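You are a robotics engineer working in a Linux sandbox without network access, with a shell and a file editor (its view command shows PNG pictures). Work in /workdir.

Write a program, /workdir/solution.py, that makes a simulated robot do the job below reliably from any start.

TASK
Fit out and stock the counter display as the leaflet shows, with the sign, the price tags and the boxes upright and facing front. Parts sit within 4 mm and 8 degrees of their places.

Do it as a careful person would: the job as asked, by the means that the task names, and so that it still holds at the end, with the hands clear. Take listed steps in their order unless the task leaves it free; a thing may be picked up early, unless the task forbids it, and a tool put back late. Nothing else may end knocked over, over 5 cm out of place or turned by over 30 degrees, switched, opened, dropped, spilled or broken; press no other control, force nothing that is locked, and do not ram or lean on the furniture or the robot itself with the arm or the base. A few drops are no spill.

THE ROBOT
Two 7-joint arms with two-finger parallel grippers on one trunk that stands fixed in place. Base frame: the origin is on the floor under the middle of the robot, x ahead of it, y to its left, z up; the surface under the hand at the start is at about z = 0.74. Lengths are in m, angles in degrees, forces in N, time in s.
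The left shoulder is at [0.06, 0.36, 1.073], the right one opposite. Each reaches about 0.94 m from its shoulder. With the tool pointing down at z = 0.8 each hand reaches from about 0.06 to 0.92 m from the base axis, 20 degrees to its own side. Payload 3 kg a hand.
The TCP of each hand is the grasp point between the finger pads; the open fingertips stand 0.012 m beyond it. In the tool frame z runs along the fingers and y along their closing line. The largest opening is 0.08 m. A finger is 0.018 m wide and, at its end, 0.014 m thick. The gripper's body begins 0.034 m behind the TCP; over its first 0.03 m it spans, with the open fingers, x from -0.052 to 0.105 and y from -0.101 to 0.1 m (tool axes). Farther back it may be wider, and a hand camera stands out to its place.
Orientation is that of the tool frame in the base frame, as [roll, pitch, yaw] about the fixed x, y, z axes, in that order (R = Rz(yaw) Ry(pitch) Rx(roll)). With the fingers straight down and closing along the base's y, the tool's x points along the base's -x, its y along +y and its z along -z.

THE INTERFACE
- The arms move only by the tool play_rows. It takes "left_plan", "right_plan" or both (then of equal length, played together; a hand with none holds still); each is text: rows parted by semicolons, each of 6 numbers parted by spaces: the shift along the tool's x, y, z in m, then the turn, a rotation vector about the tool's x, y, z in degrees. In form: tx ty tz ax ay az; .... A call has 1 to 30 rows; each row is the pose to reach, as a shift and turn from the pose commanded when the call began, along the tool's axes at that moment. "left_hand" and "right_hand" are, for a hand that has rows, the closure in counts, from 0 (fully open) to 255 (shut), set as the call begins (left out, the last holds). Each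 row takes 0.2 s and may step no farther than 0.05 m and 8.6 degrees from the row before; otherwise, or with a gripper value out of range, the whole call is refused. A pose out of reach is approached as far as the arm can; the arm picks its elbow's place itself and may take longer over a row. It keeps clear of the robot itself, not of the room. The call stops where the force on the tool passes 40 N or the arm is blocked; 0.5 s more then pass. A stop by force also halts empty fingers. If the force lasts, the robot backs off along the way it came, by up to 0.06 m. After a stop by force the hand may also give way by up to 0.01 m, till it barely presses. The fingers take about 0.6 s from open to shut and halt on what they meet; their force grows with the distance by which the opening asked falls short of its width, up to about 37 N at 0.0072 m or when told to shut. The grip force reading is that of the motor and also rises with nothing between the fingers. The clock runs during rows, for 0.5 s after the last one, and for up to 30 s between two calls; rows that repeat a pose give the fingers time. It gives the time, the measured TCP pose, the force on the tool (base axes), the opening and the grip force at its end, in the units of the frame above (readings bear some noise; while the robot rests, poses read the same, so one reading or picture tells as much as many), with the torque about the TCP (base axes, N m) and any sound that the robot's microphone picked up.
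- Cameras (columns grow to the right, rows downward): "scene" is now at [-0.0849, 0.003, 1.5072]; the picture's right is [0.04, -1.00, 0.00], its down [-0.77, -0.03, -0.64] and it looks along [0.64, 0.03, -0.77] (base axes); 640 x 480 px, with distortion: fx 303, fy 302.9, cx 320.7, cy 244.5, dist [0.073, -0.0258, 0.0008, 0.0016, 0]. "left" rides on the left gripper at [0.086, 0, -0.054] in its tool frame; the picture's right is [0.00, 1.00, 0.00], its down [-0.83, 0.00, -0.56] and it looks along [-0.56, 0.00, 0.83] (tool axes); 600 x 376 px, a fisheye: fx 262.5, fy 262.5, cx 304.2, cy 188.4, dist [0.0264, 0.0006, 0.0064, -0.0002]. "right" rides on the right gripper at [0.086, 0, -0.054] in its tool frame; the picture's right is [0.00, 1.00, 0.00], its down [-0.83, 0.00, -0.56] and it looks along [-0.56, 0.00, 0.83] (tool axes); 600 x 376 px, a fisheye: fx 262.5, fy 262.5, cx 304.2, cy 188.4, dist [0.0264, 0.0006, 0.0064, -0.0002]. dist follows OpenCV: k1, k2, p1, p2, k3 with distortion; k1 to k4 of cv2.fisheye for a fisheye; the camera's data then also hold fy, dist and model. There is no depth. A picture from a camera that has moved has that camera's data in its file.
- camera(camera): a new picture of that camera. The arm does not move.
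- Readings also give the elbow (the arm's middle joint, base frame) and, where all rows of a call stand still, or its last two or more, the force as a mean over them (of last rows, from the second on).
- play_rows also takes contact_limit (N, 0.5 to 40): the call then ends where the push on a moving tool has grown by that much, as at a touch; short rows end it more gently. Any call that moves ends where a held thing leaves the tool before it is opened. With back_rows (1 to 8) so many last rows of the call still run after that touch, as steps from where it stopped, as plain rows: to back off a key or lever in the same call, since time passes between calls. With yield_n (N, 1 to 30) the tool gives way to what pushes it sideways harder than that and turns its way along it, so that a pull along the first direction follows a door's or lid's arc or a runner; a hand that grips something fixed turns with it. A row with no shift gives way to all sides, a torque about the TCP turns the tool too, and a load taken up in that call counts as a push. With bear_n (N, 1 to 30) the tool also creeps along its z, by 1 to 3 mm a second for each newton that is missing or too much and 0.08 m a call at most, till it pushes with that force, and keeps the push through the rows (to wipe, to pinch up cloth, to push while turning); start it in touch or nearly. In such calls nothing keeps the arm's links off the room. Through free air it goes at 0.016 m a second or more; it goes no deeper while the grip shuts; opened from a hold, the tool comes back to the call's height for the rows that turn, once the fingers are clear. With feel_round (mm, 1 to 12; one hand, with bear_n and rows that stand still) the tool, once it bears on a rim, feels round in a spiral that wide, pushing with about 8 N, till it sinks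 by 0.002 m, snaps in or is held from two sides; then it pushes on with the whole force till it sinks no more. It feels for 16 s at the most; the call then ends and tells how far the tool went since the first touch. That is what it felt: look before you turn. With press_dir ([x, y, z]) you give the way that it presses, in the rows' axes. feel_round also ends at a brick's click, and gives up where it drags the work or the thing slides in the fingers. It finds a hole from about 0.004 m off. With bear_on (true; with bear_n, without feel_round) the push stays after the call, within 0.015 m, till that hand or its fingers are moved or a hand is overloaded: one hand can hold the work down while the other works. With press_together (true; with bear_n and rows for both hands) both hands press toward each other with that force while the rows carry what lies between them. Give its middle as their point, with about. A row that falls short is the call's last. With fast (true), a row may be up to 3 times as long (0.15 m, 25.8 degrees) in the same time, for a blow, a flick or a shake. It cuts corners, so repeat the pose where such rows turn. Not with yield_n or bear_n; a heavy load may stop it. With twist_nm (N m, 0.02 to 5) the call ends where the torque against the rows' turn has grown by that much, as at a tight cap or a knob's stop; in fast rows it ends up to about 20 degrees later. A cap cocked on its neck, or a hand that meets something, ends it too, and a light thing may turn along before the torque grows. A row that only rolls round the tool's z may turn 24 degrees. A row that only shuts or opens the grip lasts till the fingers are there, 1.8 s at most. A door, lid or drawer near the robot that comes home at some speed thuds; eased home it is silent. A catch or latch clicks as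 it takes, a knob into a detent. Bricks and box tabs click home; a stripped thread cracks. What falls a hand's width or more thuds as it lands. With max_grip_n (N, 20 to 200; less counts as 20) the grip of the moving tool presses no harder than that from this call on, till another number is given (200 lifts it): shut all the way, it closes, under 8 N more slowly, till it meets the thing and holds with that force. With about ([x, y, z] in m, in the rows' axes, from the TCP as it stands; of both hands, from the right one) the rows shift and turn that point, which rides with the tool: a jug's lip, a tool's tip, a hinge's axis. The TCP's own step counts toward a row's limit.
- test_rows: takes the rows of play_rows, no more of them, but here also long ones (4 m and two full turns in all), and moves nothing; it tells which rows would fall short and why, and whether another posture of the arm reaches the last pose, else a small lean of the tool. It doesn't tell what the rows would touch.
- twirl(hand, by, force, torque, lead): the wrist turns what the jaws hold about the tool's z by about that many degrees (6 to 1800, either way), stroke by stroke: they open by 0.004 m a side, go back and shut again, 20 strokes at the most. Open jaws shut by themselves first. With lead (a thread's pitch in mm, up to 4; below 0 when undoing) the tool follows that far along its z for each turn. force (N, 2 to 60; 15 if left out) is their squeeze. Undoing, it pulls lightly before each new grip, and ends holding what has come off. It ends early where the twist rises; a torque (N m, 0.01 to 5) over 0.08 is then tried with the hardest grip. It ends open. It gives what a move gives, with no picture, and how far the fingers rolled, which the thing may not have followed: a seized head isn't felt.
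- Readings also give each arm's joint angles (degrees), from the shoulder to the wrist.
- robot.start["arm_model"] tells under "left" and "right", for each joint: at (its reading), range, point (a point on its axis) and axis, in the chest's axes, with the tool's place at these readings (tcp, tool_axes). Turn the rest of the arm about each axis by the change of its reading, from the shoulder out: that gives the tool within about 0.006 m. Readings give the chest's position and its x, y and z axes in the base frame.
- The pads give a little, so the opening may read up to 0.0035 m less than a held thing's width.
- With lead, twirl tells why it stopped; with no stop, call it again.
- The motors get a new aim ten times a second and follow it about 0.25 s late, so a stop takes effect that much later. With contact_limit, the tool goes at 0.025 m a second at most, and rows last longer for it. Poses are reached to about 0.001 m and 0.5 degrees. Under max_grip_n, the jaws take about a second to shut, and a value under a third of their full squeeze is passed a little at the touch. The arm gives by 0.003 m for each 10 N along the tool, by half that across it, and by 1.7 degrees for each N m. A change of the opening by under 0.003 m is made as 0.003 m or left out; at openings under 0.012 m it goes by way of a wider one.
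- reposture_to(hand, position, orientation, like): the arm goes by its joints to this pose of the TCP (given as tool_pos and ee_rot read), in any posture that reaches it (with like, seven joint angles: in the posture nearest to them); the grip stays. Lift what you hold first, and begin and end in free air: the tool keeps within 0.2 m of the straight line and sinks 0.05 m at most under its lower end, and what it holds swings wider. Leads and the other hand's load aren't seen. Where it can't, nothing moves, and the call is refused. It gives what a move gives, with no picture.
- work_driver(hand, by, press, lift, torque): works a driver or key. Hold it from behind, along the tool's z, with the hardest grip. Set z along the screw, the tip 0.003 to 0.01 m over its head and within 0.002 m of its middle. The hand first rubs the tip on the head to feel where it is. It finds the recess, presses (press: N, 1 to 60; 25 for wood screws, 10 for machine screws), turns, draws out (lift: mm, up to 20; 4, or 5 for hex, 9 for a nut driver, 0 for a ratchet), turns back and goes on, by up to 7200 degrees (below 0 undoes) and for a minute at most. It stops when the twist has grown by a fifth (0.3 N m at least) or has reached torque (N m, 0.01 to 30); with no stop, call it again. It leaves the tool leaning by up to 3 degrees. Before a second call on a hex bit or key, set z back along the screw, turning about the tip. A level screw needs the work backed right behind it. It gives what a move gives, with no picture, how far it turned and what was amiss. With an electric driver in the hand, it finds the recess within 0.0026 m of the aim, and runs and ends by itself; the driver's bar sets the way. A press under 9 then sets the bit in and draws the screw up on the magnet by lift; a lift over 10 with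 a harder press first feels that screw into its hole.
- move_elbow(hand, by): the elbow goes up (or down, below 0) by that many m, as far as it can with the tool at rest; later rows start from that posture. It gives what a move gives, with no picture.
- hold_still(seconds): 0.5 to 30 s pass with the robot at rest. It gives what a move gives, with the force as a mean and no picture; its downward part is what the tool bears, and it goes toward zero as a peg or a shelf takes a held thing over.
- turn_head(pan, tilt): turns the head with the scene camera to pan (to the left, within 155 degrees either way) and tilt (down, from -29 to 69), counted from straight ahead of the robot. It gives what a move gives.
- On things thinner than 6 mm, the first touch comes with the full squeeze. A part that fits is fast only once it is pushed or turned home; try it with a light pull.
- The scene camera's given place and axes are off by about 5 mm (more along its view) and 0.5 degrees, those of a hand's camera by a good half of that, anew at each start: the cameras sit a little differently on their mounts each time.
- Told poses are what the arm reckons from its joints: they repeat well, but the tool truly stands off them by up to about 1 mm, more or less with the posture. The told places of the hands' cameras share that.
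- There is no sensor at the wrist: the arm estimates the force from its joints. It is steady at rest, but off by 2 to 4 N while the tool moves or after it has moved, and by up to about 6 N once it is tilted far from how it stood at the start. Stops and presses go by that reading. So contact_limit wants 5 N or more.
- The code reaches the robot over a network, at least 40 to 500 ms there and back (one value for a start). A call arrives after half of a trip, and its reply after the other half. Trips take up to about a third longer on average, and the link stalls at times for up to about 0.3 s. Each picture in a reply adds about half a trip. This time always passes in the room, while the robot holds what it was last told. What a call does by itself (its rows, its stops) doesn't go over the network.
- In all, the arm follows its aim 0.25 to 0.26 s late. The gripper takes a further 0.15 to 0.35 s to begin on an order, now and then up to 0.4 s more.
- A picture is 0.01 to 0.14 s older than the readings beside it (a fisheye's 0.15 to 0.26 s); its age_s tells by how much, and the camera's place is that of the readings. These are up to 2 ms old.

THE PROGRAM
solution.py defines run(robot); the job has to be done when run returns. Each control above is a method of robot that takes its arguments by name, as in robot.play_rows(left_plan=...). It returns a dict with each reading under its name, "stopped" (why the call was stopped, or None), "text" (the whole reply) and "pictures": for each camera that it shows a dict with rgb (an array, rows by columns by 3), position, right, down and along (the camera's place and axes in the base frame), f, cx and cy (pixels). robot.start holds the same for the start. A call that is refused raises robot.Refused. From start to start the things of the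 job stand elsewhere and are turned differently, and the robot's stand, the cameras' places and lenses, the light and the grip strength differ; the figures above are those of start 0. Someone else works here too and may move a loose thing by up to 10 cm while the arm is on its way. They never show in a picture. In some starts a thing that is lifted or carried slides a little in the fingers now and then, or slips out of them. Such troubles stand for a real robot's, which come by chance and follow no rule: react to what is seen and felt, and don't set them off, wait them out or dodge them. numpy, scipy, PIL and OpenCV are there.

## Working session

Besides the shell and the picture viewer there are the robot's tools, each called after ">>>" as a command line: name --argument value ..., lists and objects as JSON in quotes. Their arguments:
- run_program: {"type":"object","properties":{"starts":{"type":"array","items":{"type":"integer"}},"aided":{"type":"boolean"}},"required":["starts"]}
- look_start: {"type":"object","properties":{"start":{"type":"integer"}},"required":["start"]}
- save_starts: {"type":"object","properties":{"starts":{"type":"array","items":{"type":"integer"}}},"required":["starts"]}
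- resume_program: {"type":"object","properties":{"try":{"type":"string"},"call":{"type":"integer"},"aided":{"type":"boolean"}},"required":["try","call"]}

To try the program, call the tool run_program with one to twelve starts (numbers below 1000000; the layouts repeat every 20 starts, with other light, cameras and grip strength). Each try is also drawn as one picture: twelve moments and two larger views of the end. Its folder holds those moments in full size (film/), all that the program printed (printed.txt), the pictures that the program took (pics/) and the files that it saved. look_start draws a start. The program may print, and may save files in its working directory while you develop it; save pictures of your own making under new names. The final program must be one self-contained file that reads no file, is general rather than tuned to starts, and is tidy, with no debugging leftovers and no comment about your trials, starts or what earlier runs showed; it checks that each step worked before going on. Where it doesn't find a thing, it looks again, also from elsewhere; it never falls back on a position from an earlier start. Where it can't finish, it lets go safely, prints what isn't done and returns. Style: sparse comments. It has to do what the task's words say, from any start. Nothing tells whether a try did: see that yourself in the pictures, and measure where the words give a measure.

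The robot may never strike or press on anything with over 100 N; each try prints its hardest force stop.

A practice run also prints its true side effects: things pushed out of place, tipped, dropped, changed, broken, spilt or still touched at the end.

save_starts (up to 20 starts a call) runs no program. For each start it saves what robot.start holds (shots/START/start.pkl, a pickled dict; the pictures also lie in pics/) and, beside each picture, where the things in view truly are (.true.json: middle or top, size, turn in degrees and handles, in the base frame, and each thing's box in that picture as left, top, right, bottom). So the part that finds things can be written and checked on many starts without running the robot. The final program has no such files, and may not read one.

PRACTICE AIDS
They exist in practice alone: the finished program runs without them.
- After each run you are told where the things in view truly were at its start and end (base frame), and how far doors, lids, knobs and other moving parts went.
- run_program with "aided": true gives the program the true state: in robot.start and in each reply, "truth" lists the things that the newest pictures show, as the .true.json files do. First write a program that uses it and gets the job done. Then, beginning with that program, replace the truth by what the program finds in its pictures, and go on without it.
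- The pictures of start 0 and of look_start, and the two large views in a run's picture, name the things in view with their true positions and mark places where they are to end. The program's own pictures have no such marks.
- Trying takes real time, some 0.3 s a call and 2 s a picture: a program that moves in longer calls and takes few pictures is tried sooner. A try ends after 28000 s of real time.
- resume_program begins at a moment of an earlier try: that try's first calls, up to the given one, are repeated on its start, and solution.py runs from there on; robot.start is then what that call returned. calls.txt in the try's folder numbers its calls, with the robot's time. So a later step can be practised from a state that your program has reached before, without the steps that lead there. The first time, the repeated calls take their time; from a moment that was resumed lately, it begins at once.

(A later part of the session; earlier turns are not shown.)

```bash
cd /workdir; cat src/p2_vision.py
```

```text
# ---------------------------------------------------------------- pictures

def ramp(x, zero, one):
    return np.clip((x - zero) / (one - zero), 0, 1)


def white_point(rgb):
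    """The colour of the bright grey surfaces in a picture."""
    px = rgb[::3, ::3].reshape(-1, 3).astype(float)
    px = px[(px.max(1) > 60) & (px.max(1) < 245)]
    tint = np.ones(3)
    for limit in (0.35, 0.2, 0.12):
        q = px / tint
        grey = px[1 - q.min(1) / q.max(1) < limit]
        if len(grey) < 50:
            return np.full(3, 170.0)
        grey = grey[grey.sum(1) >= np.median(grey.sum(1))]
        tint = np.median(grey / grey.mean(1, keepdims=True), 0)
    return tint * np.percentile(grey.mean(1), 70)


# Hue from and to in degrees, and the saturations at which the colour begins and is sure.
HUES = {'red': (-15, 20, 0.25, 0.42), 'orange': (27, 41.5, 0.72, 0.85), 'yellow': (41, 60, 0.3, 0.45),
        'green': (72, 165, 0.22, 0.38), 'blue': (200, 245, 0.25, 0.42), 'wood': (22, 40, 0.18, 0.32)}


class View:
    """A picture with its camera."""

    def __init__(self, picture, mount=np.eye(4), white=None, hand=None, opening=None):
        self.hand, self.opening = hand, opening
        u, _, v = np.linalg.svd(np.array([picture['right'], picture['down'], picture['along']], float).T)
        self.told = frame(picture['position'], u @ v)
        self.pose, self.tool = self.told @ mount, self.told @ inv(CAMERA)
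        self.focal = np.array([picture['f'], picture.get('fy', picture['f'])])
        self.centre = np.array([picture['cx'], picture['cy']])
        self.dist = np.array(picture['dist'], float)
        self.fisheye = picture['model'] == 'fisheye'
        self.white = white_point(picture['rgb']) if white is None else white
        self.rgb = cv2.GaussianBlur((picture['rgb'] / self.white).astype(np.float32), (0, 0), 0.6)
        self.hsv = cv2.cvtColor(self.rgb, cv2.COLOR_RGB2HSV)
        self.masks = {}
        self.usable = np.zeros(self.rgb.shape[:2], np.uint8)
        self.usable[3:-3, 3:-3] = 1
        if self.fisheye:
            rows, cols = np.indices(self.usable.shape)
            self.usable[np.hypot(cols - self.centre[0], rows - self.centre[1]) > 1.06 * self.focal[0]] = 0
        self.in_frame = self.usable.copy()
        if hand:
            self.cover(placed(self.tool, fingers(opening) + PALM))

    @property
    def eye(self):
        return self.pose[:3, 3]

    def project(self, P):
        q = (P - self.eye) @ self.pose[:3, :3]
        k = self.dist
        if self.fisheye:
            r = np.hypot(q[..., 0], q[..., 1]) + 1e-12
            t = np.arctan2(r, q[..., 2])
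            xy = q[..., :2] * (t * np.polyval([*k[::-1], 1], np.minimum(t * t, 2.5)) / r)[..., None]
        else:
            x, y = np.moveaxis(q[..., :2] / np.maximum(q[..., 2:], 1e-3), -1, 0)
            r2 = np.minimum(x * x + y * y, 2.5)
            grow = np.polyval([k[4], k[1], k[0], 1], r2)
            xy = np.stack([x * grow + 2 * k[2] * x * y + k[3] * (r2 + 2 * x * x),
                           y * grow + 2 * k[3] * x * y + k[2] * (r2 + 2 * y * y)], -1)
        return xy * self.focal + self.centre

    def cover(self, solids, margin=2.5 * MM):
        """Marks the pixels that these solids fill as unusable."""
        corners = np.array(list(product((-1, 0, 1), repeat=3)))
        for s in solids:
            size = s.half + margin
            pieces = int(size.max() / 0.008) + 1
            along = np.eye(3)[size.argmax()] * size / pieces
            for k in range(1 - pieces, pieces, 2):
                uv = self.project(apply(s.pose, corners * (size - along * (pieces - 1)) + k * along))
                cv2.fillConvexPoly(self.usable, cv2.convexHull(uv.clip(-2000, 2000).round().astype(np.int32)), 0)

    def sample(self, image, uv):
        return map_coordinates(image, [uv[..., 1], uv[..., 0]], order=1)

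    def colours_at(self, P):
        return [self.sample(self.rgb[..., c], self.project(P)) + 0.03 for c in range(3)]

    def shows(self, P, solids=(), mask=None):
        mask = np.float32(self.usable if mask is None else mask)
        return (self.sample(mask, self.project(P)) > 0.99) & ~hidden(P, self.eye, solids)

    def colour(self, name):
        """How surely each pixel has this colour, from 0 to 1."""
        if name not in self.masks:
            self.masks[name] = self.classify(name)
        return self.masks[name]

    def classify(self, name):
        hue, sat, value = np.moveaxis(self.hsv, -1, 0)
        if name == 'dark':
            return ramp(value / (cv2.morphologyEx(value, cv2.MORPH_CLOSE, np.ones((21, 21))) + 0.02), 0.75, 0.5)
        if name == 'print':
            return ramp(cv2.blur(abs(value - cv2.blur(value, (3, 3))), (5, 5)), 0.006, 0.016)
        if name == 'edge':
            slopes = [cv2.Sobel(self.rgb, -1, *order) / (self.rgb + 0.1) for order in ((1, 0), (0, 1))]
            return cv2.GaussianBlur(ramp(np.hypot(*slopes).max(2), 0.1, 0.4), (0, 0), 1.5)
        if name == 'text':
            return np.minimum(4 * cv2.blur(self.colour('dark') * ramp(sat, 0.35, 0.2), (9, 9)), 1)
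        if name in ('white', 'silver'):
            return np.maximum(ramp(sat, 0.27, 0.15) * ramp(value, 0.25, 0.4), self.colour('blue'))
        first, last, faint, strong = HUES[name]
        hue = (hue + 60) % 360 - 60
        found = ramp(hue, first - 2, first + 2) * ramp(hue, last + 2, last - 2) * ramp(sat, faint, strong)
        if name == 'wood':
            found = found * ramp(sat, 0.88, 0.78)
        return found * ramp(value, 0.08, 0.16)


def hidden(P, eye, solids):
    """Which of the points lie behind one of the solids."""
    out = np.zeros(len(P), bool)
    for s in solids:
        back = inv(s.pose)
        p, half = apply(back, P), s.half - 0.4 * MM
        d = apply(back, eye) - p + 1e-12
        a, b = (-half - p) / d, (half - p) / d
        enter, leave = np.minimum(a, b).max(1).clip(0, 1), np.maximum(a, b).min(1).clip(0, 1)
        hit = enter < leave
        if s.round:
            t = np.clip(-(p * d)[:, 1:].sum(1) / (d * d)[:, 1:].sum(1), enter, leave)
            hit &= norm((p + t[:, None] * d)[:, 1:], axis=1) < half[1]
        out |= hit
    return out


# ---------------------------------------------------------------- fitting models to edges

def outline(solid, eye, creases=()):
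    """Points on a solid's outline and on its creases along these axes, with their tangents and outward normals."""
    e, half, axes = apply(inv(solid.pose), eye), solid.half, np.eye(3)
    step = max(norm(np.maximum(abs(e) - half, 0)) / 70, 0.7 * MM)
    parts = []

    def line(middle, axis, normal):
        n = max(int(2 * half[axis] / step), 2)
        along = np.linspace(-1, 1, n) * max(half[axis] - 0.6 * step, 0.2 * half[axis])
        parts.append([middle + np.outer(along, axes[axis]), np.tile(axes[axis], (n, 1)), np.tile(normal, (n, 1))])

    def radial(angle):
        return np.stack([0 * angle, np.cos(angle), np.sin(angle)], -1)

    if solid.round:
        facing, span = np.arctan2(e[2], e[1]), np.arccos(min(half[1] / norm(e[1:]), 1))
        out = radial(np.arange(-np.pi, np.pi, step / half[1]))
        for s in (-1, 1):
            line(half[1] * radial(facing + s * span), 0, radial(facing + s * span))
            rim = s * (half[0] - BEVEL) * axes[0] + (half[1] - BEVEL) * out
            outward, endward = ((e - rim) * out).sum(1), s * (e - rim)[:, 0]
            if 0 <= endward[0] < 0.3 * norm(e[1:]):  # an end face seen at a graze is too dim to count
                endward[:] = -1e-6
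            normal = unit(abs(endward)[:, None] * out + abs(outward)[:, None] * s * axes[0])
            parts.append([x[outward * endward < 0] for x in (rim + BEVEL * normal, np.cross(axes[0], out), normal)])
    else:
        for a, sb, sc in product(range(3), (-1, 1), (-1, 1)):
            b, c = (a + 1) % 3, (a + 2) % 3
            faces = int(sb * e[b] > half[b]) + int(sc * e[c] > half[c])
            normal = sb * axes[b] + sc * axes[c]
            if faces == 1 or (faces == 2 and a in creases):
                line(normal * half, a, normal)
    if not parts:
        return np.zeros((3, 0, 3))
    P, tangent, normal = (np.concatenate(x) for x in zip(*parts))
    return apply(solid.pose, P), tangent @ solid.pose[:3, :3].T, normal @ solid.pose[:3, :3].T


# Model points; the pixels they move outward per metre; the pixels to the edge found; its weight.
Edges = namedtuple('Edges', 'P slope miss weight')


def find_edges(view, solids, blockers, reach, style, creases=(), mask=None):
    """Seeks the solids' outline within reach pixels. The style is 'dark', 'light' or the solids' colour."""
    P, tangent, normal = (np.concatenate(x) for x in zip(*[outline(s, view.eye, creases) for s in solids]))
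    # A white plate's top may merge with what lies behind it, but never with the duller faces under it.
    lit = (style == 'white') & (normal[:, 2] > 0.5) & (P[:, 2] < view.eye[2] - 0.05)
    normal[lit, 2] = 0
    uv = view.project(P)
    jac = np.stack([(view.project(P + 1e-5 * a) - uv) / 1e-5 for a in np.eye(3)], -1)
    along = np.einsum('nij,nj->ni', jac, tangent)
    across = unit(along)[:, ::-1] * [1, -1]
    slope = np.einsum('ni,nij->nj', across, jac)
    side = np.where((slope * normal).sum(1, keepdims=True) < 0, -1, 1)
    keep = view.shows(P, blockers, mask) & (norm(along, axis=1) > 0.3 * norm(slope, axis=1))
    P, uv, lit, across, slope = P[keep], uv[keep], lit[keep], (across * side)[keep], (slope * side)[keep]
    if not len(P):
        return Edges(P, slope, np.zeros(0), np.zeros(0))

    s = np.arange(-reach - 1.5, reach + 1.51, 0.25)
    probes = uv[:, None] + s[:, None] * across[:, None]
    r, g, b = (gaussian_filter1d(view.sample(view.rgb[..., c], probes), 2, order=1) * 4 for c in range(3))
    light, trust = (r + g + b) / 3, np.ones(r.shape)
    if style in ('dark', 'light'):
        strength = light if style == 'dark' else abs(light)
    else:
        strength = np.sqrt((r - g) ** 2 + ((r + g) / 2 - b) ** 2 + (0.6 * light) ** 2)
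        trust = ramp(gaussian_filter1d(view.sample(view.colour(style), probes), 5, order=1) * 4, 0.08, 0.02)
        trust[lit] *= light[lit] < 0
    left, mid, right = strength[:, 4:-6], strength[:, 5:-5], strength[:, 6:-4]
    peaks = np.where((mid >= left) & (mid > right), mid * trust[:, 5:-5], 0)
    best = np.arange(len(P)), (peaks * np.exp(-0.5 * (s[5:-5] / reach) ** 2)).argmax(1)
    bend = np.minimum(left[best] - 2 * mid[best] + right[best], -1e-9)
    miss = s[5:-5][best[1]] + 0.25 * np.clip(0.5 * (left[best] - right[best]) / bend, -1, 1)
    return Edges(P, slope, miss, ramp(peaks[best], 0.015, 0.06))


def leverage(edges, T):
    """How the edge points move in the picture with a small shift and turn of frame T."""
    return np.c_[edges.slope @ T[:3, :3], np.cross(edges.P - T[:3, 3], edges.slope) @ T[:3, :3]]


def robust_step(J, miss, weight, sigma, drift, scale):
    """A Gauss-Newton step that heeds the prior, from which the values have drifted so far."""
    step = np.zeros(len(sigma))
    for width in (3 * scale, 1.5 * scale, scale, scale):
        w = weight / (1 + ((miss - J @ step) / width) ** 2) ** 2 / 1.5 ** 2
        H = J.T @ (J * w[:, None]) + np.diag(sigma ** -2.0)
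        step = np.linalg.solve(H, J.T @ (w * miss) - drift / sigma ** 2)
    return step


def spread(x, y, z, roll, pitch, yaw):
    return np.maximum([x * MM, y * MM, z * MM, roll * DEG, pitch * DEG, yaw * DEG], 1e-6)


# The pose; the share of the visible outline that met an edge; how many points did; that share at the ends.
Fit = namedtuple('Fit', 'pose support count ends')


def fit_pose(edges_at, start, sigma, reaches):
    pose, sigma = start, np.r_[sigma, 0.4]
    for reach in reaches:
        edges = edges_at(pose, reach)
        J = np.c_[leverage(edges, pose), np.ones(len(edges.P))]
        drift = np.r_[offset(start, pose), 0]
        step = robust_step(J, edges.miss, edges.weight, sigma, drift, reach / 2.5)
        pose = pose @ nudge(step)
    met = (abs(edges.miss - J @ step) < 1.0) & (edges.weight > 0.3)
    ends = abs(unit(edges.slope) @ pose[:3, 0]) > 0.4
    return Fit(pose, met.sum() / max(len(met), 1), met.sum(), (met[ends].sum() + 1) / (ends.sum() + 1))


def join(edge_sets):
    return Edges(*(np.concatenate(x) for x in zip(*edge_sets)))


def fit_thing(views, thing, blockers, sigma, reaches=(5, 4, 3, 2, 2)):
    creases = {BOX: (0, 1, 2), TAGS['white']: (0,)}.get(thing.kind, ())

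    def edges_at(pose, reach):
        solid = thing.solid._replace(pose=pose)
        return join([find_edges(v, [solid], blockers, reach, thing.kind.colour, creases) for v in views])
    return fit_pose(edges_at, thing.pose, sigma, reaches)


def refit(views, thing, blockers, sigma, starts):
    """The best of the fits from the thing's pose and from the other starts, which are given in its frame."""
    fits = [fit_thing(views, Thing(thing.kind, thing.pose @ T), blockers, sigma) for T in (np.eye(4), *starts)]
    return max(fits, key=lambda fit: fit.support + 0.01 * (fit is fits[0]))


def display_edges(view, pose, blockers, reach):
    blockers = placed(pose, DISPLAY) + blockers
    return join([find_edges(view, placed(pose, HOLDERS + BASE), blockers, reach, 'dark'),
                 find_edges(view, placed(pose, TIERS + WALLS), blockers, reach, 'light')])


def fit_display(view, pose, blockers, focus):
    """The display's pose in this picture, judged mostly by its edges near the point focus."""
    def edges_at(T, reach):
        edges = display_edges(view, T, blockers, reach)
        return edges._replace(weight=edges.weight * (1 + 5 * ramp(norm(edges.P - focus, axis=1), 0.09, 0.04)))
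    return fit_pose(edges_at, pose, spread(1.5, 1.5, 0.4, 0, 0, 0.2), (5, 3, 2, 1.5))


def pad_edges(view, tool, reach):
    return find_edges(view, placed(tool, pads(view.opening)), [], reach, 'dark', mask=view.in_frame)


def rough_mount(views):
    """About how far a hand camera is shifted on its mount, judged by the finger pads alone."""
    def match(view, d):
        view.pose = view.told @ frame(d)
        edges = pad_edges(view, view.tool, 4)
        return np.mean(edges.weight * ramp(abs(edges.miss), 4, 0))
    return max(RANDOM.normal(size=(200, 3)) * [3, 3, 4] * MM, key=lambda d: sum(match(view, d) for view in views))


def calibrate(views, pose, blockers):
    """Fits the display's pose and the hand cameras' mounts to the display's and the finger pads' edges."""
    sigma = np.r_[spread(30, 30, 0.2, 0, 0, 5), np.tile(spread(2.5, 2.5, 4, 0.3, 0.3, 0.3), 2),
                  np.full(3 * len(views), 0.5 * MM), 0.4]
    x = np.zeros(len(sigma))
    x[6:9], x[12:15] = (rough_mount([view for view in views if view.hand == hand]) for hand in HANDS)
    for reach in (10, 7, 5, 3, 2, 1.5, 1.5):
        rows, found = [], []
        for n, view in enumerate(views):
            m, own = 6 + 6 * HANDS.index(view.hand), 18 + 3 * n
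            view.pose = frame(x[own:own + 3]) @ view.told @ nudge(x[m:m + 6])
            seen = display_edges(view, pose @ nudge(x), blockers, reach)
            tips = pad_edges(view, frame(x[own:own + 3]) @ view.tool, min(1.5 * reach, 5))
            edges, k = join([seen, tips]), len(seen.P)
            J = np.zeros((len(edges.P), len(x)))
            J[:, m:m + 6], J[:, -1] = -leverage(edges, view.pose), 1
            J[:k, :6], J[:k, own:own + 3] = leverage(seen, pose @ nudge(x)), -seen.slope
            rows.append(J)
            found.append(edges)
        J, edges = np.concatenate(rows), join(found)
        step = robust_step(J, edges.miss, edges.weight, sigma, x, reach / 2.5)
        x[:-1] += step[:-1]
    met = (abs(edges.miss - J @ step) < 1.0) & (edges.weight > 0.3)
    mounts = {hand: nudge(x[6 + 6 * i:]) for i, hand in enumerate(HANDS)}
    return Fit(pose @ nudge(x), met.mean(), met.sum(), 1), mounts


# ---------------------------------------------------------------- prints and held things

def detail(image, blur):
    return cv2.GaussianBlur(image, (0, 0), blur) - cv2.GaussianBlur(image, (0, 0), 2.5 * blur)


def print_seen(view, plate, blockers, low, high):
    """How busy the plate's near face is between two heights, in shares of its top's; None if that is out of sight."""
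    a, b, c = np.array(plate.kind.half) / MM
    eye = apply(inv(plate.pose), view.eye)
    face = apply(plate.pose, grid(np.linspace(-0.7, 0.7, 40) * a, [np.sign(eye[1]) * b], np.linspace(low, high, 20) * c))
    if abs(eye[1]) - b * MM < 0.15 * norm(eye) or view.shows(face, blockers).mean() < 0.9:
        return None
    red, green, blue = (layer.reshape(40, -1) for layer in view.colours_at(face))
    return abs(detail(np.log(red + green + (3 if plate.kind == SIGN else 1) * blue), 0.8)).mean()


def faces_backward(view, plate, blockers):
    """Whether the picture shows that the plate's printed front is on its +y side."""
    printed = print_seen(view, plate, blockers, -0.2, 0.65)
    return printed is not None and (printed > 0.022 if apply(inv(plate.pose), view.eye)[1] > 0 else printed < 0.013)


def righted(views, plate, blockers):
    """Of the poses that fill the same space, the one with the print on the upper half of the front, if that is seen."""
    poses = [plate.pose @ turn('x', roll) @ turn('z', yaw) for roll in (0, 180) for yaw in (0, 180)]
    printed = [max([print_seen(view, Thing(plate.kind, pose), blockers, 0.1, 0.75) or 0
                    for view in views if apply(inv(pose), view.eye)[1] < 0], default=0) for pose in poses]
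    dev('print', None, printed)  #DEV
    return poses[np.argmax(printed)] if max(printed) > 0.022 else plate.pose


STRIPE = np.array(list(product(np.linspace(-0.7, 0.7, 30), [-1], np.linspace(0.55, 0.85, 6)))) * BOX.half


def stripe_seen(view, pose, blockers):
    """Whether a box at this pose shows the teal stripe along the top of its front: 1, -1, or 0 if out of sight."""
    eye, band = apply(inv(pose), view.eye), apply(pose, STRIPE)
    if -eye[1] - BOX.half[1] < 0.25 * norm(eye) or view.shows(band, blockers).mean() < 0.9:
        return 0
    red, green, _ = view.colours_at(band)
    return np.sign(np.median(green / red) - 0.96)


def fit_held_plate(view, kind, grip, sigma):
    """Fits a plate that is seen edge-on between the fingers; its sides tell only its sideways place."""
    hand, side = placed(view.tool, fingers(view.opening) + PALM), view.tool[:3, 1]

    def edges_at(T, reach):
        edges = find_edges(view, [Thing(kind, T @ inv(grip)).solid], hand, reach, kind.colour, mask=view.in_frame)
        across = abs(unit(edges.slope) @ side) > 0.7
        slope = np.where(across[:, None], np.outer(edges.slope @ side, side), edges.slope)
        return edges._replace(slope=slope, weight=edges.weight * np.where(across, 0.3, 1))
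    return inv(fit_pose(edges_at, view.tool, sigma, (14, 9, 5, 3, 2)).pose @ inv(grip)) @ view.tool


def slide(before, after, kind, grip):
    """How a held box or roll has moved in the tool's frame between two pictures, and how well its print matched."""
    a, b, c = np.array(kind.half) / MM
    ends = grid((-a, a), *[np.arange(-0.8 * b, 0.8 * b, 1.2)] * 2)
    top = grid(np.arange(3 - a, a - 3, 1.2), np.arange(-0.65 * b, 0.65 * b, 1.2), [c])
    if kind.form == 'roll':
        top[:, 2] = np.sqrt(top[:, 2] ** 2 - top[:, 1] ** 2)
    held = Thing(kind, inv(grip) @ turn('x', np.arctan2(grip[1, 2], -grip[2, 2]) / DEG))
    P = apply(held.pose, np.r_[ends[norm(ends[:, 1:], axis=1) < 0.8 * b * MM], top])
    P = P[before.shows(apply(before.tool, P), placed(before.tool, [held.solid])) & (P[:, 0] > -0.015)]

    def print_at(view, blur, Q):
        red, green, blue = np.moveaxis(view.rgb.clip(0.03, 1.1), -1, 0)
        layers = np.log(red + green + blue), 3 * (red - green) / (red + green + blue)
        uv = view.project(apply(view.tool, Q))
        return np.concatenate([view.sample(np.tanh(4 * detail(layer, blur)), uv) for layer in layers], -1)

    best = np.array([0, 4, 0])
    for blur, count, size in ((6, 2500, 1), (4, 1000, 0.6), (3, 400, 0.25), (1.5, 300, 0.1), (1.5, 200, 0.03)):
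        interest = abs(print_at(before, blur, P)).reshape(2, -1).sum(0) + 0.05
        Q = P[RANDOM.choice(len(P), 400, p=interest / interest.sum())]
        X = np.r_[[best, 0 * best], best + RANDOM.normal(size=(count, 3)) * size * [5, 7, 5]]
        moves = np.array([nudge([x * MM, 0, z * MM, 0, pitch * DEG, 0]) for x, z, pitch in X])
        match = unit(print_at(after, blur, Q @ moves[:, :3, :3].transpose(0, 2, 1) + moves[:, None, :3, 3]))
        match = match @ unit(print_at(before, blur, Q))
        k = (match - norm(X * [0.03, 0.012, 0.01], axis=1)).argmax()
        best = X[k]
    return moves[k], match[k]


# ---------------------------------------------------------------- searching by colour

def sweep(view, probes, centre, extent, cell, yaws):
    """Scores level poses about centre by probes of (image, points that should be lit in it); best first."""
    n = int(extent / cell)
    pad = int(max(norm(points[:, :2], axis=1).max() for _, points in probes) / cell) + 1
    ticks = np.arange(-n - pad, n + pad + 1) * cell
    x, y = np.meshgrid(centre[0] + ticks, centre[1] + ticks, indexing='ij')
    score, pixels = np.ones((len(yaws), 2 * n + 1, 2 * n + 1), np.float32), {}
    for image, points in probes:
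        image, layers = np.float32(np.where(view.usable, image, 0.3)), {}
        for z in set(points[:, 2]):
            if z not in pixels:
                pixels[z] = view.project(np.dstack([x, y, np.full(x.shape, centre[2] + z)])).astype(np.float32)
            layers[z] = cv2.remap(image, pixels[z], None, cv2.INTER_LINEAR, borderValue=0.3)
        for plane, yaw in zip(score, yaws):
            cells = np.round(apply(turn('z', yaw), points)[:, :2] / cell).astype(int) + pad
            total = np.zeros_like(plane)
            for (i, j), z in zip(cells, points[:, 2]):
                total += layers[z][i:i + 2 * n + 1, j:j + 2 * n + 1]
            plane *= total / len(points)
    score = np.array([cv2.GaussianBlur(plane, (0, 0), 0.7) for plane in score])
    best, which, found = score.max(0), score.argmax(0), []
    x, y = x[pad:-pad, pad:-pad], y[pad:-pad, pad:-pad]
    length = norm(probes[0][1][:, :2], axis=1).max()
    while len(found) < 8 and best.max() > 0.15:
        p = np.unravel_index(best.argmax(), best.shape)
        pose = shift(x[p], y[p], centre[2]) @ turn('z', yaws[which[p]])
        found.append((best[p], pose))
        local = abs(np.dstack([x - x[p], y - y[p]]) @ pose[:2, :2])
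        best[(local[..., 0] < 1.7 * length) & (local[..., 1] < 0.035)] = 0
    return found


def grid(xs, ys, zs):
    return np.array(list(product(xs, ys, zs)), float) * MM


def both(values):
    return [s * v for v in values for s in (-1, 1)]


def spot_display(view, near=None):
    """Likely poses of the display, from its dark holders on light tiers."""
    dark = view.colour('dark')
    bars = [apply(s.pose, np.outer(np.linspace(-0.8, 0.8, 7), s.half * (s.half == s.half.max())) + s.half * [0, 0, 0.6])
            for s in HOLDERS]
    floors = [grid(both([25, 70, 120, 170, 205]), [y - 45, y - 25, y + 25, y + 45], [z]) for y, z in (LOWER, UPPER)]
    probes = [(dark, np.concatenate(bars).round(4)), (view.colour('white') * (1 - dark), np.concatenate(floors))]
    if near is None:
        return sweep(view, probes, (0.65, 0, TABLE), 0.45, 4 * MM, np.arange(0, 360, 3))
    return sweep(view, probes, near[:3, 3], 0.05, 2 * MM, heading(near) + np.arange(-6, 6.1, 1))


def colour_probes(view, kind, gap):
    """What a thing of this kind should look like, gap mm inside and outside its outline."""
    a, b, c = np.array(kind.half) / MM
    own, along = view.colour(kind.colour), np.linspace(gap - a, a - gap, 9)
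    if kind.form == 'plate':
        face = grid(along, [0], [c - 1.5 * gap, c / 2, 0])
        around = np.r_[grid(both([a + gap]), [0], [0, c / 2, c - gap]), grid(along[1::2], [0], [c + 3 * gap])]
        if kind in (SIGN, DIVIDER):
            return [(own, face), (1 - own, around)]
        wood = np.maximum(view.colour('wood'), view.colour('orange'))
        rim = np.r_[grid(along, [0], [c]), grid(both([a - 1.5]), [0], [0, c / 2])]
        board = grid(along[::2], both([16]), [-c])
        return [(cv2.dilate(own, np.ones((2, 2))), rim), (1 - wood, face), (wood, around[:6]),
                (np.maximum(wood, 0.4), np.r_[around[6:], board])]
    if kind.form == 'box':
        around = np.r_[grid(along[::2], both([b + 12]), [c]), grid(both([a + 2 * gap]), [-12, 0, 12], [c])]
        return [(own, grid(along, [gap - b, 0, b - gap], [c])), (1 - 0.7 * own, around)]
    inside = grid(both([15, 45, 75, a - gap] if kind == SILVER else [60, 75, a - gap]), [gap + 2 - b, 0, b - gap - 2], [8])
    around = np.r_[grid(along[::2], both([b + gap + 3]), [0]), grid(both([a + 2 * gap]), [-10, 0, 10], [18])]
    if kind == SILVER:
        return [(own, inside), (0.6 + 0.4 * view.colour('print'), inside),
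                (np.maximum(view.colour('wood'), 0.7 - 0.7 * own), around)]
    return [(own, inside), (1 - own, around)]


def footing(kind):
    """Height of a thing's middle in the rack or on a tray."""
    return TABLE + kind.half[2] + (10 * MM if kind.form == 'plate' else 3.8 * MM)


def spot(view, kind, centre, extent, cell):
    """Likely poses of things of this kind that stand at the height of centre, best first."""
    return sweep(view, colour_probes(view, kind, 1.5 * cell / MM), centre, extent, cell, np.arange(0, 180, 3))


def spot_fallen(views, kind, origin, known):
    """Likely poses, turned any way, of a plate that fell from origin; known are the others of its kind."""
    a, _, c = np.array(kind.half) / MM
    row, column = np.linspace(-0.8, 0.8, 5) * a, np.linspace(-0.6, 0.6, 3) * c
    parts = (np.r_[grid(row, [0], both([c - 1.5])), grid(both([a - 1.5]), [0], column)], grid(row, [0], [-0.7 * c]),
             grid(row / 3, [0], [0.3 * c]), grid(row, [0], both([c + 6])), grid(both([a + 6]), [0], column))
    masks = [np.where(view.usable, cv2.dilate(view.colour(kind.colour), np.ones((2, 2))), 0.3) for view in views]

    def score(view, own, T):
        uv = [view.project(P @ T[:, :3, :3].transpose(0, 2, 1) + T[:, None, :3, 3]) for P in parts]
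        rim, foot, middle, over, beside = (view.sample(own, p).mean(1) for p in uv)
        text = view.sample(view.colour('text'), uv[2]).mean(1)
        front = (((view.eye - T[:, :3, 3]) * T[:, :3, 1]).sum(1) < 0) & (kind in TAGS.values())
        inside = np.prod(0.1 + np.array([rim, foot, np.where(front, text, middle * (1 - text))]), 0)
        if kind.colour != 'white':
            return inside * np.sqrt((1.1 - over) * (1.1 - beside))
        return inside * view.sample(view.colour('edge'), uv[0]).mean(1) ** 2 * (1.1 - view.sample(view.colour('edge'), uv[1]).mean(1))

    T = level(origin) @ jolts(300000, spread(60, 60, 0, 0, 0, 0))
    T[::3, :3, :3] = jolts(100000, spread(0, 0, 0, 180, 180, 180))[:, :3, :3]
    T[:, :3, :3] = T[:, :3, :3] @ turns('xyz', RANDOM.normal(size=(len(T), 3)) * [120, 8, 12])
    T[:, 2, 3] = TABLE + abs(T[:, 2, :3]) @ kind.half + RANDOM.uniform(0, 0.35, len(T)) ** 2
    likely = np.prod([0.02 + view.sample(cv2.blur(np.maximum(own, view.colour('text')), (31, 31)), view.project(T[:, :3, 3]))
                      for view, own in zip(views, masks)], 0)
    T = T[np.argsort(-likely * RANDOM.uniform(0.3, 1, len(T)))[:60000]]
    for size in (1, 0.7, 0.5, 0.3, 0.2):
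        for thing in known:
            T = T[norm(T[:, :3, 3] - thing.pose[:3, 3], axis=1) > 0.02]
        T = T[np.argsort(-np.prod([score(view, own, T) for view, own in zip(views, masks)], 0))]
        distinct = np.unique(np.round(np.c_[T[:, :2, 3] / 0.025, abs(T[:, :3, 1]) * 2]), axis=0, return_index=True)[1]
        best = T[np.sort(distinct)[:int(120 * size)]]
        T = np.r_[best, np.repeat(best, 100, 0) @ jolts(100 * len(best), size * spread(6, 6, 6, 9, 7, 7))]
    return best[:10]


def holder(thing):
    """The slotted holder round a standing plate's foot, and the board under it."""
    a, _, c = np.array(thing.kind.half) / MM
    return placed(thing.pose, [block(-a - 5, a + 5, -5.7, 5.7, -c - 1, (30 if thing.kind == SIGN else 15) - c),
                               block(-a - 15, a + 15, -22, 22, -c - 10, -c - 0.5)])


def spot_leaflet(view):
    """The leaflet on its stand: a leaning printed sheet, brighter than what lies behind it."""
    busy = view.colour('print')
    paper = ramp(cv2.dilate(view.hsv[..., 2], np.ones((3, 3))), 0.75, 0.95) * view.colour('white')
    sheet = grid(np.linspace(-190, 190, 9), [0], np.linspace(-120, 120, 7))
    rim, around = (np.r_[grid(np.linspace(-200, 200, 9), [0], [149 + k]), grid(both([210 + k]), [0], [0, 60, 120])]
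                   for k in (-10, 22))
    probes = [(image, apply(LEAFLET.pose, P).round(3)) for image, P in ((busy, sheet), (paper, rim), (1 - busy, around))]
    return sweep(view, probes, (0.85, 0, TABLE), 0.8, 6 * MM, np.arange(-135, -44, 3))
```

```bash
cd /workdir; cat tmp/f2.py; echo ------; cat tmp/f4.py; echo -----; cat dev/lib.py; echo -----; cat dev/drops.py; echo ----; cat dev/hooks.py; cat tmp/edit.py
```

```text
__name__='x'; exec(open('/workdir/tmp/f1.py').read())
import json
UN=np.array([MM]*3+[DEG]*3)
def dev(w,*a):
    if w=="hunt": print("   sup %.2f ends %.2f n %d"%(a[3].support,a[3].ends,a[3].count),a[3].pose[:3,3].round(3).tolist())
def fmt(v, d=1): return '[' + ' '.join('%.*f' % (d, x) for x in v) + ']'
def mock(e):
    r=Room(None,[p.kind for p in leaflet_steps()]); r.display=e['display']; r.things=[Thing(KINDS[k],p) for k,p in e['things']]
    r.rack=[Solid(*s) for s in e['rack']]; it=iter(e['views']); r.look_at=lambda *a,**k: next(it); return r
def good(S): return [(i,e) for i,e in enumerate(S) if i in (1,3,5,6,7,8,11,18,20,21,22,23,24,26,28,30,4,10,19) or i>30]
def report(i,e,r,ok,t0,ims):
    t=e['true'][0]; th=r.things[-1] if ok else None
    err=(th.pose[:3,3]-t['centre'])/MM if ok else [0]
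    print(i,e['kind'],ok,fmt(err),'tilt',t['tilt'],ok and round(np.arccos(th.pose[2,2].clip(-1,1))/DEG),'yaw',t['yaw'],ok and round(heading(th.pose)),'%.1fs'%(time.time()-t0))
    P=np.array(t['centre']); v=min(e['views'],key=lambda v:norm(v.project(P[None])[0]-v.centre))
    im=crop(v,[th.solid] if ok else [],P,w=110,h=80,sc=1); cv2.putText(im,str(i),(3,18),0,0.6,(0,0,255),2); ims.append(im)
if len(sys.argv)>1 and sys.argv[1]=='go':
    S=samples(); ims=[]
    for i,e in good(S):
        if sys.argv[2:] and str(i) not in sys.argv[2:]: continue
        r=mock(e); t0=time.time(); ok=r.hunt(KINDS[e['kind']],e['pose']); report(i,e,r,ok,t0,ims)
    tile(ims,6)
------
import sys; args=sys.argv[1:]; sys.argv=['x']
exec(open('/workdir/tmp/f2.py').read())
def dev(w,*a):
    if w=="hunt": print("   sup %.2f ends %.2f n %d"%(a[3].support,a[3].ends,a[3].count),end=' ')
    if w=='print': print(fmt(a[1],3),end=' ')
S=samples(); ims=[]; out={}
for i,e in good(S):
    if args and str(i) not in args: continue
    r=mock(e); first=[x for x in evs(e['run']) if x['what']=='grasp'][0]
    r.rack=[s for n,p in first['things'] if KINDS[n].form=='plate' for s in holder(Thing(KINDS[n],p))]
    t0=time.time(); ok=r.hunt(KINDS[e['kind']],e['pose']); report(i,e,r,ok,t0,ims)
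    if ok: out[i]=(r.things[-1].pose,r.things[-1].fallen,[tuple(s) for s in r.rack])
tile(ims,6)
if not args: pickle.dump(out,open('/workdir/tmp/f4.pkl','wb'))
-----
import sys,pickle,glob,time
for f in sorted(glob.glob('/workdir/src/p*.py')): exec(compile(open(f).read(),f,'exec'))
np.set_printoptions(precision=2,suppress=True,linewidth=170)
def load(f): return pickle.load(open(f,'rb'))
def tpose(t): return shift(*t['centre'])@turn('z',t['yaw'])
def tool_of(st,h): return frame(st[h+'_tool_pos'],Rotation.from_euler('xyz',st[h+'_ee_rot'],degrees=True).as_matrix())
def hand_of(name): return 'right' if name in('red','green','dr0','dr1','dr2','rackr') else 'left'
def dview(n,name,mounts=None):
    p=load(f'/workdir/data/{n}/{name}.pkl')
    if name=='scene': return View(p)
    h=hand_of(name); return View(p,mounts[h] if mounts else np.eye(4),None,h,p['state'][h+'_opening'])
KN={'header sign':SIGN,'shelf divider':DIVIDER,'mini cling film box':BOX,'mini cling film roll':SILVER,'snack bag roll':RED,**{c+' price tag':k for c,k in TAGS.items()}}
def truth(n): return load(f'/workdir/data/{n}/start.pkl')['truth']
def tdisp(TT):
    t=[t for t in TT if t['name']=='counter display'][0]; T=tpose(t); T[2,3]=TABLE; return T
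def draw(v,solids,blockers=(),sc=2,creases=(0,1,2),flip=True,col=(0,0,255),im=None):
    if im is None:
        im=(np.clip(v.rgb*(0.6+0.4*v.usable[...,None])*190,0,255)).astype(np.uint8)[:,:,::-1]
        im=cv2.resize(im,None,fx=sc,fy=sc,interpolation=cv2.INTER_CUBIC)
    for s in solids:
        P=outline(s,v.eye,creases)[0]
        if len(P):
            for u in (v.project(P[~hidden(P,v.eye,blockers)])+0.5)*sc-0.5:
                if abs(u).max()<5000: cv2.circle(im,(int(round(u[0])),int(round(u[1]))),1,col,-1)
    return np.ascontiguousarray(im[::-1,::-1]) if flip and v.fisheye else im
def tile(ims,cols,out='/workdir/tmp/a.png'):
    h=max(i.shape[0] for i in ims);w=max(i.shape[1] for i in ims)
    M=np.zeros(((len(ims)+cols-1)//cols*h,cols*w,3),np.uint8)
    for k,i in enumerate(ims): M[k//cols*h:k//cols*h+i.shape[0],k%cols*w:k%cols*w+i.shape[1]]=i
    cv2.imwrite(out,M)
def crop(v,solids,P,w=60,h=40,sc=5,more=()):
    im=draw(v,solids,sc=sc,flip=False); im=draw(v,more,sc=sc,flip=False,col=(0,255,0),im=im); u=v.project(np.array([P]))[0]*sc
    im=np.pad(im,((900,900),(900,900),(0,0))); x,y=int(u[0])+900,int(u[1])+900
    return np.ascontiguousarray(im[y-h*sc:y+h*sc,x-w*sc:x+w*sc][::-1,::-1])
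def rview(run,n,ev=None):
    p=load(f'{run}/p{n:03d}.pkl'); p['rgb']=cv2.imdecode(p['png'],1); h=p['camera']
    if h=='scene': return View(p)
    st=p['state']
    if h+'_tool_pos' not in st: st=[r for r in load(f'{run}/ev.pkl')[1] if r[0]<=ev['call']][-1][3]
    return View(p,ev['mounts'][h] if ev else np.eye(4),ev['whites'].get(h) if ev else None,h,st[h+'_opening'])
KINDS={k.name:k for k in [DIVIDER,SIGN,BOX,GREEN,RED,SILVER,*TAGS.values()]}
def evs(run): return load(f'{run}/ev.pkl')[0]
NAMES = {'sign': 'header sign', 'divider': 'shelf divider', 'box': 'mini cling film box', 'silver roll': 'mini cling film roll', 'red roll': 'snack bag roll'}
def true_of(e,pose,lim=0.02):
    name=NAMES.get(e['kind'],e['kind'].replace(' tag',' price tag'))
    c=[t for t in e['truth'] or [] if t['name']==name and norm(np.array(t['centre'])-pose[:3,3])<lim]
    return c[0] if c else None
def world(e,skip=True):
    ths=[Thing(KINDS[k],p) for i,(k,p) in enumerate(e['things']) if not(skip and i==e.get('index'))]
    return placed(e['display'],DISPLAY)+[t.solid for t in ths]
RUNS=sorted(glob.glob('/workdir/runs/01[01]_*'))
import os
def rawview(run,n,mounts,whites,R,call):
    p=load(f"{run}/p{n:03d}.pkl"); p['rgb']=cv2.imdecode(p['png'],1); h=p['camera']; st=p['state']
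    if h=='scene': return View(p)
    if h+'_tool_pos' not in st: st=[r for r in R if r[0]<=call][-1][3]
    v=View(p,mounts[h],whites.get(h),h,st[h+'_opening']); v.reading=tool_of(st,h); return v
def recal(run,E,R):
    if not os.path.exists(run+'/recal.pkl'):
        e=E[0]; vs=[rawview(run,n,{h:np.eye(4) for h in HANDS},e['whites'],R,3) for n in range(2,8)]
        f,m=calibrate(vs,e['fit'][0],[Thing(KINDS[k],p).solid for k,p in e['things']]); pickle.dump((f.pose,m),open(run+'/recal.pkl','wb'))
    return load(run+'/recal.pkl')
def each(whats,form=None,runs=None):
    for run in runs or RUNS:
        E,R=load(run+'/ev.pkl'); old=run.split('/')[-1]<'012'
        if old: disp,mounts=recal(run,E,R)
        for e in E:
            if e['what'] in whats and (form is None or KINDS[e['kind']].form in form):
                if old: e['mounts'],e['display']=mounts,disp
                e['run']=run; e['R']=R; e['E']=E
                yield e,rawview(run,e['pic'],e['mounts'],e['whites'],R,e['call'])
-----

# ================= practice harness: let plates fall on purpose and record views
DROP = np.random.default_rng(int(time.time() * 1000) % 100000)
class Dropped(BaseException): pass
def drop_somewhere(carry, target):
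    body, hand = carry.body, carry.hand
    phase = DROP.choice(3, p=[0.15, 0.7, 0.15]); tool = body.tool(hand)
    if phase == 0: body.line(hand, raised(tool, DROP.uniform(0.3, 1) * carry.headroom(tool)))
    else:
        carry.rise(); above = raised(target @ carry.grip, carry.headroom(target @ carry.grip))
        load = Solid(inv(carry.grip) @ shift(z=-12 * MM), np.array(carry.kind.half) + [0, 0, 12 * MM])
        rows = paced(body.route(hand, above, carry.room.obstacles(carry.thing), load), 0.042)
        k = len(rows) if phase == 2 else DROP.integers(1, len(rows))
        body.play(hand, rows[:k])
        if phase == 2: body.line(hand, raised(above, -DROP.uniform(0, 0.035)) @ nudge(np.r_[DROP.normal(size=2) * 0.003, 0, 0, 0, 0]))
        else:
            body.play(hand, rows[k:k + 3], 0.02, rest=2); return phase
    body.grip(hand, 0.02); return phase
def collect(job):
    room, body = job.room, job.body; room.survey(); plain = Carry.deliver
    for place in job.steps[:7]:
        if place.kind == SIGN or DROP.random() < 0.3:
            Carry.deliver = plain; job.fulfil(place); continue
        def deliver(carry, target):
            phase = drop_somewhere(carry, target); body.call('hold_still', seconds=1); lost = carry.pose
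            carry.let_go(carry.grasp.slack); room.things.remove(carry.thing); first = DROP.uniform(-20, 20)
            ceiling = TABLE + (0.13 if room.on_display(lost) else 0.03); centre = np.r_[lost[:2, 3], (TABLE + ceiling) / 2]
            points = centre + grid((-60, 0, 60), (-60, 0, 60), [20])
            for yaw in (0, 100, -100): room.look_at(centre, points, 0.24, yaw=first + yaw)
            name = NAMES.get(carry.kind.name, carry.kind.name.replace(' tag', ' price tag'))
            c = [t for t in STATE['truth'] if t['name'] == name and not any(k.kind == carry.kind and norm(k.pose[:3, 3] - t['centre']) < 0.01 for k in room.things)]
            dev('fallen', room, Thing(carry.kind, lost)); EV[-1]['rack'] = [tuple(s) for s in room.rack]; EV[-1]['true'] = c; EV[-1]['place'] = place.name
            log('FALLEN', carry.kind.name, phase, 'p%d' % STATE['n'], '#%d' % STATE['calls'], fmt(lost[:3, 3], 3), [(t['centre'], t['yaw'], t['tilt']) for t in c])
            for t in c[:1]: room.fixtures.append(Solid(shift(*t['centre']), np.array([0.03, 0.03, 0.015])))
            raise Dropped()
        Carry.deliver = deliver; job.failed = []
        try: job.move(place)
        except Dropped: pass
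        except Setback as s: log('SETBACK', s)
def run(robot):
    try: spy = Spy(robot); collect(Job(spy))
    except Exception: log(traceback.format_exc()); print(traceback.format_exc()[-300:])
    pickle.dump((EV, REC), open('ev.pkl', 'wb'))
----


# ================= dev hooks
import pickle, time, traceback
LOG = open('log.txt', 'w'); REC = []; STATE = {'n': 0, 'truth': None, 'pic': None, 'calls': 0}
NAMES = {'sign': 'header sign', 'divider': 'shelf divider', 'box': 'mini cling film box', 'silver roll': 'mini cling film roll', 'red roll': 'snack bag roll'}
def log(*a): LOG.write(' '.join(str(x) for x in a) + '\n'); LOG.flush()
def fmt(v, d=1): return '[' + ' '.join('%.*f' % (d, x) for x in v) + ']'
UN = np.array([MM] * 3 + [DEG] * 3)
def vs_truth(kind, pose):
    name = NAMES.get(kind.name, kind.name.replace(' tag', ' price tag'))
    c = [t for t in STATE['truth'] or [] if t['name'] == name]
    if not c: return ''
    t = min(c, key=lambda t: norm(np.array(t['centre']) - pose[:3, 3])); e = apply(inv(level(pose)), t['centre']) / MM
    if norm(e) > 130: return ''
    return 'true%s y%.0f t%s' % (fmt(e), (t['yaw'] - heading(pose) + 90) % 180 - 90, t['tilt'])
class Spy:
    def __init__(s, r): s.r = r; s.start = r.start; s.Refused = r.Refused; STATE['truth'] = r.start.get('truth')
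    def __getattr__(s, name):
        f = getattr(s.r, name)
        def call(**kw):
            STATE['calls'] += 1
            try: r = f(**kw)
            except s.r.Refused as e: log('REFUSED', name, e); raise
            if r.get('truth'): STATE['truth'] = r['truth']
            if name == 'camera':
                STATE['n'] += 1; p = dict(r['pictures'][kw['camera']]); ok, png = cv2.imencode('.png', p.pop('rgb')); p['png'] = png
                p['state'] = {k: v for k, v in {**(REC[-1][3] if REC else s.start), **r}.items() if k not in ('pictures', 'text', 'arm_model')}; p['camera'] = kw['camera']
                pickle.dump(p, open('p%03d.pkl' % STATE['n'], 'wb'))
            elif name != 'test_rows':
                h = kw.get('hand') or ('left' if 'left_plan' in kw else 'right')
                REC.append((STATE['calls'], name, {k: v for k, v in kw.items()}, {k: v for k, v in r.items() if k != 'pictures'}))
                if name not in ('play_rows', 'turn_head'): log('   #%d' % STATE['calls'], name, h, r.get(h + '_joint angles'))
                if r['stopped'] and 'contact_limit' not in kw: log('   #%d STOP' % STATE['calls'], r['stopped'][:250])
                extra = [l for l in r['text'].split('\n') if 'sound' in l.lower() or 'heard' in l.lower()]
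                if extra: log('   #%d' % STATE['calls'], extra)
            return r
        return call
EV = []
def dev(what, room, *a):
    b = room.body; n = STATE['n']; ev = dict(what=what, pic=n, call=STATE['calls'], mounts=dict(b.mounts), whites=dict(b.whites), display=room.display,
        things=[(t.kind.name, t.pose.copy()) for t in room.things], truth=STATE['truth'])
    for x in a:
        if isinstance(x, Thing): ev['kind'] = x.kind.name; ev['pose'] = x.pose.copy(); ev['index'] = room.things.index(x) if x in room.things else None
        elif isinstance(x, Fit): ev['fit'] = tuple(x)
        elif isinstance(x, np.ndarray) and x.shape == (4, 4): ev['grip'] = x.copy()
    if what == 'measure' and room.on_display(a[1].pose): what = ev['what'] = 'post'
    elif what == 'measure': what = ev['what'] = 'pre'
    EV.append(ev); pre = '  %s p%d #%d' % (what, n, STATE['calls'])
    if what == 'calibrated':
        t = [t for t in STATE['truth'] or [] if t['name'] == 'counter display']
        log(pre, '%.2f' % a[0].support, fmt(a[0].pose[:3, 3] / MM), '%.1f' % heading(a[0].pose), t and (t[0]['centre'], t[0]['yaw']))
    elif what == 'survey': log(pre, len(room.things), '; '.join(t.kind.name[:3] + vs_truth(t.kind, t.pose)[4:-3] for t in room.things))
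    elif what == 'grasp':
        g = a[1]; z = g.grip[:3, 2]; ev['grasp'] = tuple(g._replace(thing=room.things.index(g.thing))); ev['place'] = a[0].name
        log('%s: %s c%.1f s%.0f cam%+d ln%.0f rl%.0f rel%s t=%.0f' % (a[0].name, g.hand[0], g.cost, g.grip[0, 3] / MM, np.sign(g.grip[0, 0]), np.arcsin(z[0]) / DEG, np.arctan2(z[1], -z[2]) / DEG, fmt(offset(room.display @ a[0].pose, g.release)[1:3] / MM, 0), b.reading['t']))
    elif what in ('pre', 'post', 'again', 'near', 'shown', 'hunt'):
        v, t, f = a; log(pre, 'sup%.2f' % f.support, fmt(offset(t.pose, f.pose) / UN), 'e%.2f' % f.ends, vs_truth(t.kind, f.pose), *['th%.0f n%d' % (np.arctan2(f.pose[2, 1], f.pose[2, 2]) / DEG, f.count)] * bool(t.kind.form == 'plate' and (t.fallen or what in ('hunt', 'shown'))))
    elif what in ('gripped', 'watch'):
        v, t, g = a[:3]; h = v.hand; T = b.tool(h) @ inv(g)
        if what == 'gripped': STATE['g0'] = g.copy()
        log(pre, 'op%.1f' % (b.opening(h) / MM), 'F' + fmt(b.reading[h + '_ft_force']), vs_truth(t.kind, T), 'd' + fmt(offset(inv(STATE['g0']), inv(g)) / UN))
    elif what == 'slide': log(pre, 'm%.2f' % a[1], fmt((offset(np.eye(4), a[0]) / UN)[[0, 2, 4]]))
    elif what == 'sight': log(pre, 'sup%.2f/%d' % (a[0].support, a[0].count), fmt((offset(room.display, a[0].pose) / UN)[[0, 1, 2, 5]]))
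    elif what == 'down': log(pre, 'short%.1f' % (a[2] / MM), 'F' + fmt(b.reading[a[0] + '_ft_force']), (b.reading['stopped'] or '')[:30], 'q' + fmt(b.reading[a[0] + '_joint angles'], 0))
    elif what == 'note': log(pre, *[x for x in a if isinstance(x, (str, int, float))])
def final(spy):
    if not STATE['truth']: return
    spy.turn_head(pan=0, tilt=50); spy.camera(camera='scene'); TT = STATE['truth']; D = EV[-1]['display'].copy(); worst = []
    td = [t for t in TT if t['name'] == 'counter display']
    if td: D[:2, 3] = td[0]['centre'][:2]
    for p in leaflet_steps():
        name = NAMES.get(p.kind.name, p.kind.name.replace(' tag', ' price tag')); S = D @ p.pose; c = [t for t in TT if t['name'] == name]
        if p.kind == GREEN: continue
        e = min([apply(inv(S), t['centre']) / MM for t in c] or [np.full(3, 99.)], key=norm); worst.append((norm(e), p.name, fmt(e)))
    worst.sort(reverse=True); log('FINAL', sum(w[0] > 30 for w in worst), 'unseen;', '; '.join('%s %s' % w[1:] for w in [w for w in worst if w[0] < 30][:2]))
_run = run
def run(robot):
    t0 = time.time()
    try: spy = Spy(robot); _run(spy); final(spy)
    except Exception: log(traceback.format_exc()); print(traceback.format_exc()[-600:])
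    pickle.dump((EV, REC), open('ev.pkl', 'wb')); log('real %.0f s cpu %.0f' % (time.time() - t0, time.process_time()))
def sub(f, a, b):
    s = open(f).read()
    assert s.count(a) == 1, (f, a, s.count(a))
    open(f, 'w').write(s.replace(a, b))
def between(f, a, b, new):
    s = open(f).read()
    i = s.index(a); j = s.index(b, i) if b else len(s)
    open(f, 'w').write(s[:i] + new + s[j:])
P1,P2,P3,P4,P5,P6=['/workdir/src/'+n for n in 'p1_model.py p2_vision.py p3_plan.py p4_body.py p5_room.py p6_job.py'.split()]
```

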